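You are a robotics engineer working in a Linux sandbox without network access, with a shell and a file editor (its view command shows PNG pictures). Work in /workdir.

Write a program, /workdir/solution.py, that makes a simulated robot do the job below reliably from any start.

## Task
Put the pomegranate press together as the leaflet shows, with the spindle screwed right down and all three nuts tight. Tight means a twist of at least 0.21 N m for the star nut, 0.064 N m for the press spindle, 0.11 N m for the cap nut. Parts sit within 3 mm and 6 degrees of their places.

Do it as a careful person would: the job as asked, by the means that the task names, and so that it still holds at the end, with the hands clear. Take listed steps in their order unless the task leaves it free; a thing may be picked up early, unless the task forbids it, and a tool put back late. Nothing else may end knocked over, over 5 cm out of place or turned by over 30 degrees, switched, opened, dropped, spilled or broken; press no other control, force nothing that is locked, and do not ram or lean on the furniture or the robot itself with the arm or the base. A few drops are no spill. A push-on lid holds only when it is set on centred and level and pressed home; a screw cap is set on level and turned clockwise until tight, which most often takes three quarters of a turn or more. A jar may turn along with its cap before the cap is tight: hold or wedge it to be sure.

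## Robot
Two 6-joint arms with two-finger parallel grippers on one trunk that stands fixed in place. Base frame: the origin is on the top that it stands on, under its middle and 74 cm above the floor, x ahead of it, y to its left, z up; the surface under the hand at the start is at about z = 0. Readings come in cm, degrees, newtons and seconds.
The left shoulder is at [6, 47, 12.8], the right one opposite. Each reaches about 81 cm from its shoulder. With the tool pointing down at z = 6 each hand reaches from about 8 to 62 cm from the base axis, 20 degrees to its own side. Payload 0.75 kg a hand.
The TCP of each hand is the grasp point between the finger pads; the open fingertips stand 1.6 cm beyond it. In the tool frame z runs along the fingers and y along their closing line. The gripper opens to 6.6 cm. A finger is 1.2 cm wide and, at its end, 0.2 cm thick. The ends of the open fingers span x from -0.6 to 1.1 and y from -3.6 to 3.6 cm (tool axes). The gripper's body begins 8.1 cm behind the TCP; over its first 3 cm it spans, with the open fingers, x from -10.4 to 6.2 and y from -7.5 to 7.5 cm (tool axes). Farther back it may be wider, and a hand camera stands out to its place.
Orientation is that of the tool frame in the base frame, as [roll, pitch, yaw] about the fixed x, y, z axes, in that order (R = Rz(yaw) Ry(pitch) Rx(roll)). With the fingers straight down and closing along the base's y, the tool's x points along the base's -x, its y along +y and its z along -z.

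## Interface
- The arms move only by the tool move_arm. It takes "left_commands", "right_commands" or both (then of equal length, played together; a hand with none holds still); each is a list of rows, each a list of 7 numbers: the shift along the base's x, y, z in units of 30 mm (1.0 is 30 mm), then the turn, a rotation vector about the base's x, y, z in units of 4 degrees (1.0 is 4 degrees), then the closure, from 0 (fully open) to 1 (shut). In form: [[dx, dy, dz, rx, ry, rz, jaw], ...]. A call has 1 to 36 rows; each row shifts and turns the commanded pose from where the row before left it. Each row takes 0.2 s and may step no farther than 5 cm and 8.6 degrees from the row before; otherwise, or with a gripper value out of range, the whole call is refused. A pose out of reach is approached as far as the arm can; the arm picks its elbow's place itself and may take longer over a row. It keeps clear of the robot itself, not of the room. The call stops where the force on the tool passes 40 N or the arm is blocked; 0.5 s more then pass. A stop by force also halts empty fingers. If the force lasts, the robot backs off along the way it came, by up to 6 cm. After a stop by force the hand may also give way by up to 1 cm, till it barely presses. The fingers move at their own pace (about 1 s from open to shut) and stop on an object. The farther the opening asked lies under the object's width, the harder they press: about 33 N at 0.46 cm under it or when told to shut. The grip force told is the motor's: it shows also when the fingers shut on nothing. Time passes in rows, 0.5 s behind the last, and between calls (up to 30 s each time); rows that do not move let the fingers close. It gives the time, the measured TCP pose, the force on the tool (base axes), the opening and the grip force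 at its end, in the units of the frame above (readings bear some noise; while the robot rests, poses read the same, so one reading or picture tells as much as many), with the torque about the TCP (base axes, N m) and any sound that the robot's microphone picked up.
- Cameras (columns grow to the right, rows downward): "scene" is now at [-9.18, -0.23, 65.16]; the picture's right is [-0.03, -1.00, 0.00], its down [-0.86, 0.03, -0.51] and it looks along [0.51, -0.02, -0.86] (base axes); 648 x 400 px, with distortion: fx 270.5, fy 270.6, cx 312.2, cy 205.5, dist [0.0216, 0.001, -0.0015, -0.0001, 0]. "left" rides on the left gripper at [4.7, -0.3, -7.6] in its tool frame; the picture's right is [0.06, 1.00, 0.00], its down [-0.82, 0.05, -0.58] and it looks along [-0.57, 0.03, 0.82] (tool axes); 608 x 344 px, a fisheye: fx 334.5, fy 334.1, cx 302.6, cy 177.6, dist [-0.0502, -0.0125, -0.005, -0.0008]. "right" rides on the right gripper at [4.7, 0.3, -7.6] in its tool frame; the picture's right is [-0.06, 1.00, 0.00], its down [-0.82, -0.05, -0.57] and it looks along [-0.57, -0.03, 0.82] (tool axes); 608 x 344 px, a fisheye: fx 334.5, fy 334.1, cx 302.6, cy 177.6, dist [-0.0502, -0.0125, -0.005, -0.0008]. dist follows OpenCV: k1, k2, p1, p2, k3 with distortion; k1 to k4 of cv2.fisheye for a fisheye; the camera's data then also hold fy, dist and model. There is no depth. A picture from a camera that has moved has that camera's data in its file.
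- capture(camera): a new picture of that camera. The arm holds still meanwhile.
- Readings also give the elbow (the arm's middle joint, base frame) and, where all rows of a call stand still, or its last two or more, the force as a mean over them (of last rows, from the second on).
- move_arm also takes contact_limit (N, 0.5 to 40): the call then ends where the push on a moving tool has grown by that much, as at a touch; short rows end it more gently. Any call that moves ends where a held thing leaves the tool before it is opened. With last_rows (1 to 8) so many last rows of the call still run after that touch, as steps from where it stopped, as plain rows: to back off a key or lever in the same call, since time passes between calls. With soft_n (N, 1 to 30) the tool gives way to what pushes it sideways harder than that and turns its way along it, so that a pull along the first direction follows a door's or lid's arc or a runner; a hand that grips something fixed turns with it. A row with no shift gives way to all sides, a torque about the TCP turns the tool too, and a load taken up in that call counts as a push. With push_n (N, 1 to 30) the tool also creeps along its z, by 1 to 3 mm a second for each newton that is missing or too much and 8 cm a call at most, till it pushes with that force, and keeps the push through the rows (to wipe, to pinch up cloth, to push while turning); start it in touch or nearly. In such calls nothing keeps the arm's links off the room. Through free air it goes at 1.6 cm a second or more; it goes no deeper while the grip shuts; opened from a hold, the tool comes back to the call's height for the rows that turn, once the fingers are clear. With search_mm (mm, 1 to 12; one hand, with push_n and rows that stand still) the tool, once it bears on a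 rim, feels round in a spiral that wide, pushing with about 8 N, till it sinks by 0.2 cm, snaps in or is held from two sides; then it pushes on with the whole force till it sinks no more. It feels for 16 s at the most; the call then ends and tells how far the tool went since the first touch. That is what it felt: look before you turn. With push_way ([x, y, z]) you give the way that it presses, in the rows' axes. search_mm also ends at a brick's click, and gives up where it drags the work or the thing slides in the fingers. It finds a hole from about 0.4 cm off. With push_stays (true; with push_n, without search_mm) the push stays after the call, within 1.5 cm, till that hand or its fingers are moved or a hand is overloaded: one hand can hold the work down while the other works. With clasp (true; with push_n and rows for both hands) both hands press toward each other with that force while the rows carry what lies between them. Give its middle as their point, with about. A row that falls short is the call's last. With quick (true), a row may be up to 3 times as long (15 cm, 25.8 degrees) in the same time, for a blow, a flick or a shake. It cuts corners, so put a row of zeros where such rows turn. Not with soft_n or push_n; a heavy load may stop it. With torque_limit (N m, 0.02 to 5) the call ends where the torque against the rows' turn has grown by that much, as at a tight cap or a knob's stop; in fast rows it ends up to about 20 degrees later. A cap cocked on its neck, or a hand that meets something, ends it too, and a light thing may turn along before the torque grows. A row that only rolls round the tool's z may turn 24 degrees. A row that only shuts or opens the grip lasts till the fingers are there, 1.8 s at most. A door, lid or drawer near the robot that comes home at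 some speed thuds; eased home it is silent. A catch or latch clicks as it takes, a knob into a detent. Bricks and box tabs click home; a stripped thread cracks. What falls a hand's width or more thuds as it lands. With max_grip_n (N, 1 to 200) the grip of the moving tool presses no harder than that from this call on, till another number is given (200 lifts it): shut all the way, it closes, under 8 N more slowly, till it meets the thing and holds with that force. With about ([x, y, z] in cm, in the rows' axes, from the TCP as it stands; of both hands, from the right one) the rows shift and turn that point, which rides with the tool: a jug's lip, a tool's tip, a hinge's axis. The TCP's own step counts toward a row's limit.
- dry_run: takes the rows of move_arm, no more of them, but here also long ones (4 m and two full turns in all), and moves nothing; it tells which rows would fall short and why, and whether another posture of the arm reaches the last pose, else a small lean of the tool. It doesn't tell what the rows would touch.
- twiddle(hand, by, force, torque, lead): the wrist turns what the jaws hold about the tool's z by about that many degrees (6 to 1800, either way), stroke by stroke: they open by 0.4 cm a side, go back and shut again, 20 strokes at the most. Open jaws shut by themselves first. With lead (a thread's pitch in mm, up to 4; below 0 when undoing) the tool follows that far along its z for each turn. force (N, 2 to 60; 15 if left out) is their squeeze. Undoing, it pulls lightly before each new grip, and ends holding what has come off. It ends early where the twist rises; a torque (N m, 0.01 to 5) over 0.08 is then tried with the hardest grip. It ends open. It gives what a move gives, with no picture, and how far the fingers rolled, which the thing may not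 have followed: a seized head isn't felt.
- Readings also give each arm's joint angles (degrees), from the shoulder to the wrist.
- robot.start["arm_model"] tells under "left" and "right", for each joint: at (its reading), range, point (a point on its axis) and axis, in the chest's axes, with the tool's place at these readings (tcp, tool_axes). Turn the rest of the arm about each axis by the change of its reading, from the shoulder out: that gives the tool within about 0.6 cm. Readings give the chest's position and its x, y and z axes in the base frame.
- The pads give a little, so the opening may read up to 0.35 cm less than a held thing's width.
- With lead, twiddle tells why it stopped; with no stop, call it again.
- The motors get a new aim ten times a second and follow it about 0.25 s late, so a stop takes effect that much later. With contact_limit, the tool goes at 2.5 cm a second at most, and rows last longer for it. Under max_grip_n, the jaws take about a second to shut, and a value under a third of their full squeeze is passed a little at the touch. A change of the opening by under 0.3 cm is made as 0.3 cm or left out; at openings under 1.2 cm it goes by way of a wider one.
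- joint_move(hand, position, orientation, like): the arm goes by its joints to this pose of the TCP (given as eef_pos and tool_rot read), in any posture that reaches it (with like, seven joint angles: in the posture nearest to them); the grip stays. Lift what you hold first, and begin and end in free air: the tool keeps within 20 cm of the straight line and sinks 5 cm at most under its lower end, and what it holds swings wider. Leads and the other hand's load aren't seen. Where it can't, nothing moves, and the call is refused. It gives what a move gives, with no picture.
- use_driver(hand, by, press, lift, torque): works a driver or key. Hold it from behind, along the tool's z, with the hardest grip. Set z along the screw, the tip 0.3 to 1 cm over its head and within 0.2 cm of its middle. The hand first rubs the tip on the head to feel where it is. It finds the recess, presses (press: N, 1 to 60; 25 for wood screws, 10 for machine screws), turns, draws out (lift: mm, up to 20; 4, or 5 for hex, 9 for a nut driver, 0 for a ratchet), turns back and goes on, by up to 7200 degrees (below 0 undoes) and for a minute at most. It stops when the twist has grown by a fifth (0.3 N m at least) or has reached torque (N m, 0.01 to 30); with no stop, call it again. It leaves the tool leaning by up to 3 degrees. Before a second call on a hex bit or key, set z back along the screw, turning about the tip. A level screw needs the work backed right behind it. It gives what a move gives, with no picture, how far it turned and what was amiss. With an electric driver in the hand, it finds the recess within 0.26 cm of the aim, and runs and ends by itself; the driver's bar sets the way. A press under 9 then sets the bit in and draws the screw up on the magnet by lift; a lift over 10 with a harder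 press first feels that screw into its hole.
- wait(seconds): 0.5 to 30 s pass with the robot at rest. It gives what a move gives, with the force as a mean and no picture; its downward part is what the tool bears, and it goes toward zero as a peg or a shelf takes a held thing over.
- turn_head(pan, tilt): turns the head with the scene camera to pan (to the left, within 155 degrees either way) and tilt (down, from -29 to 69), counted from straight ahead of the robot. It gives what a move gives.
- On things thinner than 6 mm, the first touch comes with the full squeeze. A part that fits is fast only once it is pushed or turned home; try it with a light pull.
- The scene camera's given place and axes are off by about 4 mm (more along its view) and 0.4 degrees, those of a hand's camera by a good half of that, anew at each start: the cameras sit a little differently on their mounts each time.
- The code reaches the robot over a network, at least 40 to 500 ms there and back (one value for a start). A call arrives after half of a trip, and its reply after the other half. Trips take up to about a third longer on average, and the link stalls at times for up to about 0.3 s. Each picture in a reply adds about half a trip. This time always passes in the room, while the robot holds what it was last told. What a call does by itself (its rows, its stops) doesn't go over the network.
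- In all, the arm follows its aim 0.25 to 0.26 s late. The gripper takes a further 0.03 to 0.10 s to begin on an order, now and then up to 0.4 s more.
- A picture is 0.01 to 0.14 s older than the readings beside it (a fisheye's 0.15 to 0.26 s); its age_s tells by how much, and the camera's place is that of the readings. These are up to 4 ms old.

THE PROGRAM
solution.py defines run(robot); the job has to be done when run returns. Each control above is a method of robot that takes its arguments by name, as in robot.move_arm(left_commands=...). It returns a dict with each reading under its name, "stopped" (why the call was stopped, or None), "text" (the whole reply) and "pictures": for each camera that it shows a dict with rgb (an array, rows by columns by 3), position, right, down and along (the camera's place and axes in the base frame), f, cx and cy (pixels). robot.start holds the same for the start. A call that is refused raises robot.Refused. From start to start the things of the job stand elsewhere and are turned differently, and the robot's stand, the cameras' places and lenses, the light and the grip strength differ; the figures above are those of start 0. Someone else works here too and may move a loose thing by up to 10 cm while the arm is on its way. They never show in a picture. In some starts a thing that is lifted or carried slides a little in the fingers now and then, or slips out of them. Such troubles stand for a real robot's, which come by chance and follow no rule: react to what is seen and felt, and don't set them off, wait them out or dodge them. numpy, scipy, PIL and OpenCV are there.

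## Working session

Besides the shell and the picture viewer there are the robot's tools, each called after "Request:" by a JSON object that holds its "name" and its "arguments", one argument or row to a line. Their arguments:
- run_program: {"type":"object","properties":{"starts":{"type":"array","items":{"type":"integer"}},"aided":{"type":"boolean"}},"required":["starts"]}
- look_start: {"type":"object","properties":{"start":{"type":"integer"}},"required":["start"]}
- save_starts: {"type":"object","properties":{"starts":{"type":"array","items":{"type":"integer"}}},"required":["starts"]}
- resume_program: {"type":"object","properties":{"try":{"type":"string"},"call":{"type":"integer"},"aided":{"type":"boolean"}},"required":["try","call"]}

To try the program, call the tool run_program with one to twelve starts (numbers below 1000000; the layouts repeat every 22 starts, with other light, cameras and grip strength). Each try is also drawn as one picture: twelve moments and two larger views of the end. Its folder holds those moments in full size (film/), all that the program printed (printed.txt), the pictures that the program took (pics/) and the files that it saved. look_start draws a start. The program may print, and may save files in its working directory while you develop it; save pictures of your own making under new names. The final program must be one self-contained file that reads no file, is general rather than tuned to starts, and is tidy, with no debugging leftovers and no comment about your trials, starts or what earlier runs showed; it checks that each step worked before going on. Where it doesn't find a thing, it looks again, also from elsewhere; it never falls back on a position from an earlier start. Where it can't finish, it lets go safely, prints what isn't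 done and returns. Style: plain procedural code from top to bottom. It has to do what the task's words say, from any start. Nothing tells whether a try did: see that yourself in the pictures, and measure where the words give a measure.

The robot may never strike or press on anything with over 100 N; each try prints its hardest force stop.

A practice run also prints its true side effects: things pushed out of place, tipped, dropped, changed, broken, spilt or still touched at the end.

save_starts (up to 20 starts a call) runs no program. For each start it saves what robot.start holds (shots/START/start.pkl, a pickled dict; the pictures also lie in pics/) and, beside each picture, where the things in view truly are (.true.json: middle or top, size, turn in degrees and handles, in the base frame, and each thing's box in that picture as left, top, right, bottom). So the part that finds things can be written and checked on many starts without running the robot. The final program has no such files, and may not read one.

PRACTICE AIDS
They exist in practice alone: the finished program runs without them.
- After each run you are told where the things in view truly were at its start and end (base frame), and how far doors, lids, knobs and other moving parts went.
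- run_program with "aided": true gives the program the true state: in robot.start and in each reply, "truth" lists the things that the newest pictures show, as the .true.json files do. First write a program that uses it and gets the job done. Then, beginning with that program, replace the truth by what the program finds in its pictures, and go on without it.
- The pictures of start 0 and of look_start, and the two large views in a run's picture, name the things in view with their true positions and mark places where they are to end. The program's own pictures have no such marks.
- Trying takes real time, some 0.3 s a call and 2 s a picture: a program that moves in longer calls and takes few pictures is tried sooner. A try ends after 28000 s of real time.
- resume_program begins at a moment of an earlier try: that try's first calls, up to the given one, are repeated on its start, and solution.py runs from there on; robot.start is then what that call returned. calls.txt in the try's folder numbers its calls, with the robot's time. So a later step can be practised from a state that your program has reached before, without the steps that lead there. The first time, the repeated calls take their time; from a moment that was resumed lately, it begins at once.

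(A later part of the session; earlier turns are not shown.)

```bash
cd /workdir && ls && wc -l src/*.py && cat src/j_take.py
```

```text
both.sh
build.py
calls.py
dv.py
e1.py
e10.py
e11.py
e12.py
e2.py
e3.py
e4.py
e5.py
e6.py
e7.py
e8.py
e9.py
ed.py
fits
fm.py
ghost.py
hm.py
hm2.py
lg.py
lu.sh
lu0.py
lu1.py
lu2.py
m1.py
m2.py
m3.py
m4.py
mont.py
mt.py
mv.py
old
pics
plot.py
q1.py
q10.py
q11.py
q12.py
q13.py
q14.py
q15.py
q16.py
q17.py
q18.py
q19.py
q2.py
q20.py
q21.py
q22.py
q23.py
q24.py
q25.py
q26.py
q27.py
q28.py
q3.py
q30.py
q31.py
q32.py
q33.py
q34.py
q35.py
q36.py
q37.py
q38.py
q39.py
q4.py
q40.py
q41.py
q42.py
q43.py
q44.py
q45.py
q5.py
q6.py
q7.py
q8.py
q9.py
rp.py
runs
shots
solution.py
sp0.py
sp1.py
sp2.py
sp3.py
sp4.py
sp5.py
sp6.py
sp7.py
src
st.py
stack.py
start0
t1.py
t2.py
t3.py
t4.py
t5.py
t6.py
t7.py
t_base.py
t_err.py
t_err2.py
t_fing.py
t_lag.py
t_p1.py
t_p2.py
t_parts.py
t_plan.py
tip.pkl
tk.py
top.py
tr.py
v
z1.py
z10.py
z11.py
z12.py
z13.py
z14.py
z2.py
z3.py
z4.py
z5.py
z6.py
z7.py
z8.py
z9.py
   148 src/a_geo.py
   117 src/b_solid.py
    66 src/c_arm.py
   154 src/d_fit.py
   168 src/e_parts.py
   157 src/f_room.py
   228 src/g_move.py
   161 src/h_look.py
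   472 src/i_find.py
   213 src/j_take.py
   428 src/k_put.py
   167 src/l_move.py
   194 src/m_run.py
    89 src/x_bot.py
    93 src/x_cal.py
    12 src/x_cam.py
    46 src/x_dev.py
    33 src/x_kin.py
    97 src/x_tail.py
    33 src/x_view.py
  3076 total
from i_find import *
# ---------------------------------------------------------------- how each part is held and where it goes


def part(width, pinch, grips, seats, entry, turn=15, force=200, opening=2.0, leans=(0, 10, 20, 30, 40, -10, -20),
         lift=1.5, slack=0.0):
    """width: across the fingers; pinch: the point between the pads that does the gripping; grips: (x, y, z, azimuth) on
    the part; seats: its places on the base; entry: the height at which it meets its guide; turn: its symmetry;
    slack: how far over its seat it is let go."""
    return Record(width=width, pinch=np.array(pinch, float), grips=grips, seats=seats, entry=entry, turn=turn,
                  force=force, opening=min(width + opening, FULL_GAP), leans=leans, lift=lift, slack=slack)


def on_rods(z):
    return [(x, 0, z) for x in RODS]


BESIDE_EARS = [(*xy, 1.2, bearing(xy) + side) for xy in circle(4.56, 12)[[1, 5, 7, 11]] for side in (-90, 90)]
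SLANTS = (45, 55, 35, 65, 25, -45, -55, -35, -65)
PARTS = {
    "cup": part(4.72, (0.3, 0, 0.5), [(0, 0, 2.9, 0)], [(*CUP_RING, 1.4)], 1.7, force=12),
    "catcher": part(5.42, (0.3, 0, 0.7), [(0, 0, 1.9, 0)], [(*CUP_RING, 3.65)], 5.4, force=12),
    "pan": part(0.24, (0.4, 0, 1.05), BESIDE_EARS, [(0, 0, 6.2)], ROD_TOP, turn=360, leans=(0, 10, -10, 20)),
    "disc": part(5.44, (0.4, 0, 1.25), [(0, 0, 0.65, 0)], [(0, 0, 6.62)], 7.5, force=20, leans=(0, 8, -8)),
    "basket": part(0.23, (0.3, 0, 0.5), [(0, 2.95, 4.6, 0), (0, -2.95, 4.6, 0)], [(0, 0, 6.62)], 7.85),
    "plunger": part(1.6, (0.3, 0, 0.5), [(0, 0, 5.0, 0)], [(0, 0, 7.82)], 12.15, force=20),
    "tube": part(1.6, (0.3, 0, 0.5), [(0, 0, 5.2, 0), (0, 0, 7.5, 0)], on_rods(6.62), ROD_TOP, lift=3.5),
    "bar": part(3.18, (0.3, 0, 0.7), [(x, 0, 1.3, 0) for x in (0, -3, 3)], [(0, 0, 15.72)], ROD_TOP, turn=180),
    "washer": part(1.6, (0.45, 0, 1.3), [(0, 0, 0.1, 0)], on_rods(17.5), ROD_TOP, opening=1.2, slack=0.6),
    "star": part(3.0, (0.2, 0, 0.9), [(0, 0, 1.15, 90)], on_rods(17.7), ROD_TOP, turn=60, force=20, opening=1.6,
                 leans=(0, 10, -10, 20), slack=0.9),
    "spindle": part(2.6, (0.3, 0, 0.9), [(0, 0, 5.0, 0)], [(0, 0, 13.8)], 17.5, opening=1.4, leans=SLANTS, lift=3.5,
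                    slack=1.5),
    "grip": part(5.6, (0.3, 0, 1.25), [(0, 0, 0.65, 0)], [(0, 0, 19.8)], 22.0, turn=30, force=20, leans=(0, 8, -8)),
    "cap": part(2.2, (0.3, 0, 1.15), [(0, 0, 0.85, 0)], [(0, 0, 21.0)], 22.0, leans=(0, 10, -10), slack=0.65),
    "loose washer": part(1.6, (0.45, 0, 1.3), [(0, 0, 0.55, 0)], on_rods(17.5), ROD_TOP, opening=1.2, leans=(0,), slack=0.6),
    "lying tube": part(1.6, (0.3, 0, 1.15), [(0, 0, 5.2, 0)], on_rods(6.62), ROD_TOP, leans=SLANTS, lift=2.5),
}
BY_THE_SHAFT = part(1.13, (0.4, 0, 1.15), [(0, 0, z, 0) for z in (2.6, 1.9, 1.2)], [], 0, opening=1.0, lift=2.5)


def set_goal(thing):
    """Chooses how the part is to be held and where it goes, by how it stands now."""
    thing.lying = tilt_of(world(thing)) > 45 or thing.kind == "spindle"
    state = "lying " if thing.lying else "" if thing.racked else "loose "
    thing.spec = PARTS.get(state + thing.kind, PARTS[thing.kind])
    thing.seat = thing.spec.seats[thing.number]
    thing.depth = thing.spec.entry - thing.seat[2]
    thing.hover = thing.depth + (2.8 if is_keyed(thing) else 1.8)


# ---------------------------------------------------------------- taking parts up


def grasp_pose(spec, grip, lean):
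    """The tool's pose in the part's axes."""
    return tool_pose(grip[:3], grip[3], lean) @ pose(-spec.pinch)


def ease(arm, room, poses, floor=0.0):
    """How comfortable a set of tool poses is: below zero if one of them is blocked or out of reach."""
    if poses[0][2, 2] > -0.3 or apply(poses[0], room.hand[:, :3])[:, 2].min() < floor + 0.22:
        return -9.0
    angles = [motor_angles(arm, T) for T in poses]
    if not all(within_limits(q, 1.5) for q in angles):
        return -9.0
    slack = min(np.minimum(q - JOINT_LOW, JOINT_HIGH - q).min() for q in angles)
    gap = min(clearance(room, T) for T in poses)
    return gap + 0.1 if gap < 0.3 else min(gap, 1.5) + min(slack, 15) / 15 + 0.5 - max(abs(q[3]) for q in angles) / 180


def room_for(job, arm, thing, spec):
    """The surroundings of the open hand at a part. The fingers may reach into the pan once that is on the base."""
    pan = job.things["pan"]
    return surroundings(job, arm, [thing] + [pan] * pan.done, spec.opening, load=False)


def pick_choices(job, arm, thing, spec, grasp, place):
    """The tool's poses that take the part from this place with this grasp. Those that have failed count less."""
    room, floor = room_for(job, arm, thing, spec), min(apply(place, thing.shape.corners)[:, 2].min(), 0)
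    choices = []
    for turn in range(0, 360, spec.turn):
        T = place @ spin(turn) @ grasp
        failures = sum(norm(as_six(inv(T) @ failed) / (3, 3, 3, 25, 25, 40)) < 1 for failed in thing.failed)
        choices.append((ease(arm, room, [T, raised(T, 3), raised(T, 6)], floor) * 0.5 ** failures, T))
    return choices


def seat_choices(job, arm, thing, grasp):
    """The tool's poses that have the part on its seat with this grasp."""
    room = room_for(job, arm, thing, thing.spec)
    heights = np.linspace(1, thing.hover, 4)
    turns = range(0, 360, thing.spec.turn if is_keyed(thing) else 15)
    poses = [thing.holder.T @ pose(thing.seat) @ spin(turn) @ grasp for turn in turns]
    return [(ease(arm, room, [raised(T, h) for h in heights]), T) for T in poses]


def choose_grasp(job, arm, thing, place):
    """The tool's pose that takes the part from this place so that it can be put on its seat."""
    spec, choices = thing.spec, []
    for rank, lean in enumerate(spec.leans):
        for order, grip in enumerate(spec.grips):
            grasp = grasp_pose(spec, grip, lean)
            score, T = best_of(pick_choices(job, arm, thing, spec, grasp, place))
            if score > 0:
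                score = min(score, best_of(seat_choices(job, arm, thing, grasp))[0])
                choices.append((score * 0.9 ** rank * 0.99 ** order, T))
        if best_of(choices)[0] > 3 * 0.9 ** (rank + 1):
            break
    return best_of(choices)


def neighbours(job, thing):
    centre = world(thing)[:3, 3]
    return [other for other in job.things.values() if other is not thing and other.seen
            and norm(world(other)[:3, 3] - centre) < 25]


def examine(job, thing):
    """Finds out from two sides how a part that has fallen lies."""
    middle, others, views, found = middle_of(thing.shape, thing.T), neighbours(job, thing), [], []
    arm, rest = looking_arm(job, middle), LOOKS[thing.kind].rest
    for side in (-45, 45):
        bring_camera(job, arm, middle, 18, tool_pose(middle, bearing(middle - SHOULDER[arm.side]) + side))
        views.append(hand_view(job, arm))
    park(job, job.arms["left"])
    for view, second in (views, views[::-1]):
        for match, T in fallen_poses(view, thing, thing.T, others, 2.8)[:4]:
            found.append((np.sqrt(match * match_on_table(second, thing, T, others, 0.8)[0]), T))
    match, T = best_of(found)
    print('  examined', round(match, 2), middle_of(thing.shape, T), round(tilt_of(T)), [(round(m, 2), round(tilt_of(U))) for m, U in found])  #DBG
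    if match < 0.8 * LOOKS[thing.kind].sure:
        raise lose_sight(thing)
    standing = T @ inv(rest)
    thing.fallen, thing.measured = tilt_of(standing) > 4 or standing[2, 3] > 0.5, True
    thing.T = T if thing.fallen else flat(*standing[:2, 3], 0, yaw_of(standing)) @ rest


def measure_loose(job, arm, thing, radius, turns=(0,)):
    """Fits a loose part to a new picture; it counts as lost if it isn't there."""
    view, others = hand_view(job, arm), neighbours(job, thing)
    match, T = match_on_table(view, thing, thing.T, others, radius, turns)
    colour = colour_match(view, thing.kind, T, others, job.edge)
    print('  look', round(match, 2), round(colour, 2), (T - thing.T)[:3, 3], round(wrap(yaw_of(T) - yaw_of(thing.T))))  #DBG
    if match < (LOOKS[thing.kind].sure if radius > 1 else 0.12) or match * colour < 0.03:
        raise lose_sight(thing)
    thing.T, thing.measured = T, True


def look_closely(job, arm, thing, T):
    """Measures the part from a pose like the one that is to take it."""
    set_gap(job, arm, FULL_GAP)
    if is_lying_spindle(thing):
        return measure_spindle(job, arm, thing)
    size = np.ptp(apply(thing.T, thing.shape.corners), axis=0).max()
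    bring_camera(job, arm, middle_of(thing.shape, thing.T), 13 + 0.5 * size, T @ nod(max(0, 125 - tilt_of(T @ arm.mount))))
    if tilt_of(thing.T) > 20:
        turns = (-10, -5, 0, 5, 10, 173, 180, 187)
    else:
        turns = (0,) if thing.kind in ROUND else ANY_TURN.get(thing.kind, (-10, -5, 0, 5, 10))
    measure_loose(job, arm, thing, 2.8, turns)


def take(job, arm, thing, spec, T):
    """Looks at the part, grips it with the tool at about this pose, and lifts it."""
    grasp = inv(thing.T) @ T
    look_closely(job, arm, thing, T)
    score, T = best_of([(score - 0.02 * norm(rotvec(other @ inv(T))), other)
                        for score, other in pick_choices(job, arm, thing, spec, grasp, thing.T) if score > -0.1])
    if T is None:
        raise Trouble(f"the {thing.name} can't be taken that way")
    thing.failed.append(T)
    grasp, before = inv(thing.T) @ T, thing.T
    set_gap(job, arm, spec.opening)
    top = apply(thing.T, thing.shape.corners)[:, 2].max()
    above = raised(T, max(top + 2.6 - T[2, 3], 2))
    approach(job, arm, above)
    settle(job, arm, above, tolerance=0.2)
    measure_loose(job, arm, thing, 0.8)
    T = raised(thing.T @ grasp, (before - thing.T)[2, 3] / 2)
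    slide(job, arm, T, 0.5)
    settle(job, arm, T, spec.pinch, 0.12)
    measure_loose(job, arm, thing, 0.4)
    print('  at grasp', (inv(hand_pose(arm)) @ thing.T - inv(grasp))[:3, 3], miss(arm, T))  #DBG
    if norm(miss(arm, T, spec.pinch)[:3]) > 0.6:
        raise Trouble(f"the hand does not get to the {thing.name}")
    if spec is PARTS["loose washer"]:
        slide(job, arm, raised(T, -0.55), 0.15, free=False)
    lift = thing.spec.entry + 1 - thing.T[2, 3] if is_over_seat(thing) and thing.T[2, 3] > 1 else spec.lift
    pinch(job, arm, thing, spec, grasp)
    thing.failed.pop()
    thing.not_at.clear()
    rise(job, arm, max(lift, spec.lift))


def close_on(job, arm, thing, spec, force):
    """Shuts the fingers, and makes sure that they have the part between them."""
    set_gap(job, arm, 0, force)
    if not max(spec.width - (0.6 if thing.kind == "star" else 0.37), 0.1) < arm.gap < spec.width + 0.35:
        set_gap(job, arm, spec.opening)
        raise Trouble(f"the fingers did not close on the {thing.name}")


def pinch(job, arm, thing, spec, grasp):
    """Takes hold of the part, which draws it into the middle between the fingers."""
    held = inv(hand_pose(arm)) @ world(thing)
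    held[1, 3] -= apply(held @ grasp, spec.pinch)[1]
    close_on(job, arm, thing, spec, spec.force)
    print('  gap', arm.gap, job.reply[arm.side + '_finger_force'])  #DBG
    hold = frame(pose(spec.pinch) @ nod(bearing(held[[2, 0], 2])), parent=arm.hand)
    thing.T, thing.parent = inv(hold.T) @ held, hold
    thing.racked = thing.measured = thing.fallen = False
    arm.load, arm.load_gap, thing.held_match = thing, arm.gap, 1.0
```

```bash
cd /workdir && cat src/m_run.py && cat src/x_tail.py && cat build.py
```

```text
from l_move import *
# ---------------------------------------------------------------- the job

STEPS = ["cup", "catcher", "pan", "disc", "basket", "plunger", "tube 1", "tube 2", "bar", "washer 1", "washer 2",
         "star 1", "star 2", "spindle", "grip", "cap"]


def new_thing(name, holder):
    kind = name.split()[0]
    thing = frame(flat(100, 0), shape=SHAPES[kind])
    vars(thing).update(name=name, kind=kind, number=int(name.endswith("2")), holder=holder, seen=False, measured=False,
                       racked=kind in ("tube", "washer"), fallen=False, not_at=[], failed=[], done=False)
    return thing


def new_job(robot):
    base = new_thing("base", None)
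    things = {"base": base, **{name: new_thing(name, base) for name in ["leaflet", "rack"] + STEPS}}
    return Record(robot=robot, reply=robot.start, arms={side: new_arm(robot.start, side) for side in SHOULDER},
                  things=things, clutter=[(35, 0, 70, ROD_TOP)], head_shift=np.zeros(3), edge=0.0, wall=66.0)


def look_round(job):
    """Takes both arms out of the way and finds what is on the table."""
    for arm in job.arms.values():
        park(job, arm)
    for pan in (-30, 20, 0):
        if pan == 0 or not all(job.things[kind].seen for kind in LARGE):
            survey(job, head_view(job, pan))
    print('  survey', job.scores, [name for name, thing in job.things.items() if not thing.seen])  #DBG


def align_head(job, first):
    """Corrects the head's camera, which saw the base at this pose, by the arm's measure of it. Gives a new view."""
    base = job.things["base"]
    park(job, job.arms["right"])
    view, measured, base.T = head_view(job), base.T, first
    follow_base(job, view, 11, range(-24, 25, 6))
    print('  head again', (base.T - first)[:2, 3], (measured - base.T)[:2, 3])  #DBG
    if norm((base.T - first)[:2, 3]) > 1:
        raise Trouble("the base has been moved")
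    shift, base.T = (measured - base.T)[:3, 3] * (1, 1, 0), measured
    job.head_shift += shift
    for other in [view.camera] + [thing for thing in job.things.values() if thing is not base and thing.seen]:
        other.T = shifted(other.T, shift)
    return view


def get_ready(job):
    """Finds everything, and calibrates the right arm and the head's camera on the base."""
    base, right = job.things["base"], job.arms["right"]
    for arm in job.arms.values():
        if not arm.aim_known:
            regain_aim(job, arm)
        park(job, arm)
    survey(job, head_view(job))
    if not all(job.things[kind].seen for kind in ("base", "leaflet", "rack")):
        look_round(job)
    if not base.seen:
        raise Trouble("the base is not to be seen")
    print('  survey', job.scores, [name for name, thing in job.things.items() if not thing.seen])  #DBG
    calibrate_mount(job, right)
    first = base.T
    calibrate_arm(job, right, base, 7)
    view = align_head(job, first)
    sweep(job, [job.things[name] for name in STEPS], 5)
    park(job, job.arms["left"])
    map_clutter(job, view)


def find(job, thing):
    """Looks for a part that has not been seen yet, or was not where it had been."""
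    if thing.kind != "spindle":
        look_round(job)
    sweep(job, [thing], 28)
    if not thing.seen:
        thing.not_at.clear()
        raise Trouble(f"the {thing.name} is not to be found")
    look_round(job)


def move_aside(job, thing, score):
    """Takes the part to a place on the table where the right hand gets a better hold of it, if there is one."""
    right, left = job.arms["right"], job.arms["left"]
    park(job, right)
    giver = left if thing.T[1, 3] > -10 else right
    if not giver.calibrated:
        calibrate_mount(job, giver)
        base, place = thing.holder, thing.holder.T
        plain = not (thing.lying or thing.fallen or thing.kind == "washer") and thing.T[2, 3] < 0.5
        calibrate_arm(job, giver, thing if plain else base, 5)
        base.T = place
    holds = [thing.spec] + [BY_THE_SHAFT] * (thing.kind == "spindle")
    better, way = best_of([choose_handover(job, giver, thing, spec) for spec in holds])
    print('  handover', giver.side, round(better, 2), way and (way[0].width, way[2][:2, 3]))  #DBG
    if better > max(score, 0):
        spec, T, place = way
        take(job, giver, thing, spec, T)
        set_down(job, giver, place)
        set_goal(thing)
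        park(job, left)


def fetch(job, arm, thing):
    """Gets the part into the hand, so that it can be put on its seat."""
    if not thing.seen:
        find(job, thing)
    if thing.fallen:
        examine(job, thing)
    set_goal(thing)
    job.clutter = [post for post in job.clutter if norm(post[:2] - middle_of(thing.shape, thing.T)[:2]) > 5]
    score, T = choose_grasp(job, arm, thing, thing.T)
    print('  grasp', round(score, 2))  #DBG
    if score < 0.6:
        move_aside(job, thing, score)
        score, T = choose_grasp(job, arm, thing, thing.T)
    if score <= 0:
        raise Trouble(f"the {thing.name} can't be taken")
    take(job, arm, thing, thing.spec, T)


def take_off(job, arm, thing):
    """Takes a part that is in the way off the base again, and stands it on the table."""
    thing.T, thing.parent, thing.measured, thing.done = world(thing), None, True, False
    fetch(job, arm, thing)
    free_hands(job)


def fit_part(job, thing):
    """Goes on with a part from wherever it is now: on the table, in the hand or on its seat."""
    arm, catcher, pan = job.arms["right"], job.things["catcher"], job.things["pan"]
    if arm.load is None:
        draw_base_near(job, arm, 0.7 if job.things["plunger"].done else 0 if pan.done else 6)
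    if is_loose(thing):
        if thing is catcher and pan.seen and world(pan)[2, 3] > 3:
            take_off(job, arm, pan)
        fetch(job, arm, thing)
    if arm.load is thing:
        put_on(job, arm)
    check_seated(job, arm, thing)
    if thing is pan and catcher.done:
        check_seated(job, arm, catcher)
    if thing.kind in THREADS:
        screw_down(job, arm, thing)
    thing.done = True


def free_hands(job):
    """Stands whatever is still held on the table, and takes the hands away."""
    for arm in job.arms.values():
        if arm.load is not None:
            rise(job, arm, 3)
            for place in table_places(job, arm.load, [arm]):
                score, place = put_choice(job, arm, arm.load, inv(in_hand(arm)), place)
                if score > 1:
                    set_down(job, arm, place)
                    break
        elif arm.jaw == 1:
            set_gap(job, arm, min(arm.gap + 1.2, FULL_GAP))
        if clearance(surroundings(job, arm), hand_pose(arm)) < 0.5:
            rise(job, arm, 3.5)
        park(job, arm)


def keep_trying(job, step, *arguments):
    """Does a step, and after trouble begins it afresh. False if it does not work."""
    for attempt in range(8):
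        try:
            if attempt:
                free_hands(job)
                look_round(job)
            step(job, *arguments)
            return True
        except Trouble as trouble:
            print(f"Trouble: {trouble}.")
            debug_trouble(job, *arguments)  #DBG
    return False


def left_over(job):
    return [name for name in STEPS if not job.things[name].done]


def run(robot):
    job = new_job(robot)
    if keep_trying(job, get_ready):
        mark(job, 'ready')  #DBG
        for _ in range(len(STEPS) + 6):
            step = left_over(job)[:1]  #DBG
            if not left_over(job) or not keep_trying(job, fit_part, job.things[left_over(job)[0]]):
                break
            mark(job, step[0])  #DBG
    keep_trying(job, free_hands)
    print("Not fitted: " + ", ".join(left_over(job)) + "." if left_over(job) else "The press is put together.")
import pickle, os, sys, time, numpy as np
np.set_printoptions(precision=2,suppress=True,linewidth=250)
np.set_printoptions(legacy='1.25')
NAMES={'press base':'base','juice cup':'cup','seed catcher':'catcher','juice pan':'pan','drain disc':'disc','press basket':'basket','press plunger':'plunger','spacer tube':'tube','crossbar':'bar','washer':'washer','star nut':'star','press spindle':'spindle','hand grip':'grip','cap nut':'cap'}
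def truth_pose(o):
    k=NAMES[o['name']]; c=np.array(o['centre']); T=flat(*c,o['yaw'])@pose(R=rot((o['tilt'],0,0)))
    return T@pose((0,{'base':3.4,'pan':1.58}.get(k,0),-o['size'][2]/2))
def truth_things(truth):
    out={}
    for o in truth or []:
        if o['name'] in NAMES:
            k=NAMES[o['name']]; n=k
            if k in('tube','washer','star'): n=k+(' 2' if k+' 1' in out else ' 1')
            out[n]=truth_pose(o)
    return out
class Spy:
    "records calls and pictures"
    def __init__(s,robot): s.r=robot; s.start=robot.start; s.Refused=robot.Refused; s.log=[]; s.n=0; s.last=robot.start; s.truth=robot.start.get('truth'); s.known=truth_things(s.truth); s.job=None; os.makedirs('shots',exist_ok=True)
    def __getattr__(s,name):
        def call(**kw):
            if s.last.get('time',0)>CAP[0]: raise SystemError('dev time cap')
            r=getattr(s.r,name)(**kw)
            if 'time' in r and 'left_eef_pos' in r: s.last=r
            for c,p in (r.get('pictures') or {}).items():
                s.truth=r.get('truth'); s.known.update(truth_things(s.truth)); p=dict(p); p['rgb']=cv2.imencode('.jpg',p['rgb'],[1,97,cv2.IMWRITE_JPEG_SAMPLING_FACTOR,0x111111])[1]
                pickle.dump(dict(cam=c,pic=p,truth=r.get('truth'),call=len(s.log)+1,job=frozen(s.job),state={k:v for k,v in s.last.items() if k not in('pictures','text','truth')}),open(f'shots/{s.n:03d}.pkl','wb')); s.n+=1; SHOT[0]=s.n-1
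            s.log.append((name,kw,{k:v for k,v in r.items() if k not in('pictures','truth')}))
            extra=[l for l in r.get('text','').split('\n') if any(w in l for w in ('sound','heard','thud','crack','click'))] if name!='capture' else []
            if (r.get('stopped') and 'torque_limit' not in kw) or extra: print('  !!',len(s.log),name,r.get('stopped'),extra)
            return r
        return call
    def save(s,**extra): pickle.dump(dict(log=s.log,**extra),open('data.pkl','wb'))
SHOT=[0]; CAP=[3100]
def debug_trouble(job,th=None):
    if th is None: return
    B=job.robot.known.get('base'); n=len(job.robot.log); open(f'state_t{n}.pkl','wb').write(frozen(job))
    print('  ? call',n,'shot',SHOT[0],'t',job.reply.get('time'),'est',world(th)[:3,3],[(P[:3,3].round(1).tolist(),round(tilt_of(P))) for m,P in job.robot.known.items() if m.split()[0]==th.kind])
def frozen(job):
    if job is None: return None
    r,rep=job.robot,job.reply; job.robot=None; job.reply={k:v for k,v in rep.items() if k not in('pictures','truth')}
    for t in job.things.values(): t.shape=None
    b=pickle.dumps(job); job.robot,job.reply=r,rep
    for t in job.things.values(): t.shape=SHAPES[t.kind]
    return b
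def thaw(b,robot=None):
    job=pickle.loads(b); job.robot=robot; vars(job).setdefault('wall',68.)
    for t in job.things.values():
        t.shape=SHAPES[t.kind]
        vars(t).setdefault('failed',[]); vars(t).setdefault('fallen',False); vars(t).setdefault('measured',False); t.holder=job.things['base']
        if hasattr(t,'spec'): t.spec=PARTS.get('lying '*t.lying+t.kind,PARTS[t.kind]); t.hover=t.depth+(2.8 if is_keyed(t) else 1.8); vars(t).setdefault('held_match',1.)
    if robot is not None: robot.job=job
    return job
def mark(job,name):
    open(f'state_{name}.pkl','wb').write(frozen(job)); print(f'== {name} call {len(job.robot.log)} shot {SHOT[0]} t={job.reply.get("time")}',flush=True)
def restore(robot,run,name): return thaw(open(f'/workdir/runs/{run}/state_{name}.pkl','rb').read(),robot)

_search=search
def draw(view,bodies,solids,tag):
    if not view.lens.fisheye: return
    im=cv2.resize((255*(view.rgb[:,:,::-1]/255.)**.75).astype(np.uint8),None,fx=1.5,fy=1.5,interpolation=cv2.INTER_CUBIC) if not hasattr(view,'im') else view.im
    for b in bodies:
        e=visible_edges(view,b,list(bodies)+list(solids))
        if not len(e.index): continue
        find_edges(e,2); w=edge_errors(e,1.0)[2]
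        for p,ww in zip(e.pixels,w): cv2.circle(im,tuple(np.round(((p+.5)*1.5-.5)*16).astype(int)),16,(0,255,0) if ww>.15 else (255,0,255),-1,cv2.LINE_AA,4)
    if not hasattr(view,'im'): view.no=SHOT[0]; view.tag=''
    view.im=im; view.tag+=tag+' '; o=im[::-1,::-1].copy(); cv2.putText(o,f'{view.no} {view.tag}',(4,16),0,.6,(0,255,255),1)
    os.makedirs('fits',exist_ok=True); cv2.imwrite(f'fits/{view.no:03d}.jpg',o,[1,85])
def search(view,body,bodies,solids,*a,**k):
    m=_search(view,body,bodies,solids,*a,**k); draw(view,bodies,solids,f"{getattr(bodies[0],'name','')} {m:.2f}"); return m
def nearest_true(job,th):
    T=truth_things(job.robot.truth); B=job.robot.known.get('base'); est=inv(job.things['base'].T)@world(th)
    c=[inv(B)@P for n,P in T.items() if n.split()[0]==th.kind and B is not None]
    return (min(c,key=lambda P:norm(P[:3,3]-est[:3,3])) if c else None),est
def truly(job,th):
    P,est=nearest_true(job,th); B=job.robot.known.get('base')
    return '' if P is None else f'| true {P[:3,3]} tilt {tilt_of(P):.0f} yaw {yaw_of(P):.0f} base {as_six(B)[[0,1,5]].round(1)}'
def debug_truth(job,arm):
    th=arm.load; P,est=nearest_true(job,th)
    if P is not None:
        mid=(0,0,th.shape.corners[:,2].max()/2)
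        print('  est-true (mid)',apply(est,mid)-apply(P,mid),'tilt',round(tilt_of(est),1),round(tilt_of(P),1),'yaw',round(wrap(yaw_of(est)-yaw_of(P),180),1) if is_keyed(th) else '')
_new_job=new_job; _run=run
def new_job(robot):
    job=_new_job(robot)
    if isinstance(robot,Spy): robot.job=job
    return job
def logged(f,robot):
    "runs f with prints going to log.txt; only a digest is printed"
    import io,contextlib,traceback
    robot=Spy(robot)
    with open('log.txt','w',buffering=1) as out, contextlib.redirect_stdout(out):
        try: f(robot)
        except Exception: print('CRASH',traceback.format_exc()[-900:])
    robot.save(); L=open('log.txt').read().split('\n'); last=[l for l in L if l.startswith('==')][-1:]
    print(last,[l[:70] for l in L if l.startswith(('Trouble','CRASH','Not','The'))][:8])
def run(robot): logged(_run,robot)
import sys,re,glob
def body(final):
    out=[]
    for f in sorted(glob.glob('/workdir/src/[a-w]_*.py')):
        s=open(f).read()
        s=re.sub(r'^from [a-z]_\w+ import \*\n','',s,flags=re.M)
        if 'a_geo' not in f: s=re.sub(r'^from scipy.*\n','',s,flags=re.M)
        if final: s=re.sub(r'^.*#DBG\n','',s,flags=re.M)
        out.append(s.strip('\n'))
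    return '\n\n\n'.join(out)+'\n'
if __name__=='__main__':
    if sys.argv[1]=='final': s=body(True)
    else: s=body(False)+'\n'+open('/workdir/src/x_tail.py').read()+'\n'+(open(sys.argv[1]).read() if sys.argv[1]!='dev' else '')
    open('/workdir/solution.py','w').write(s); compile(s,'solution.py','exec')
```

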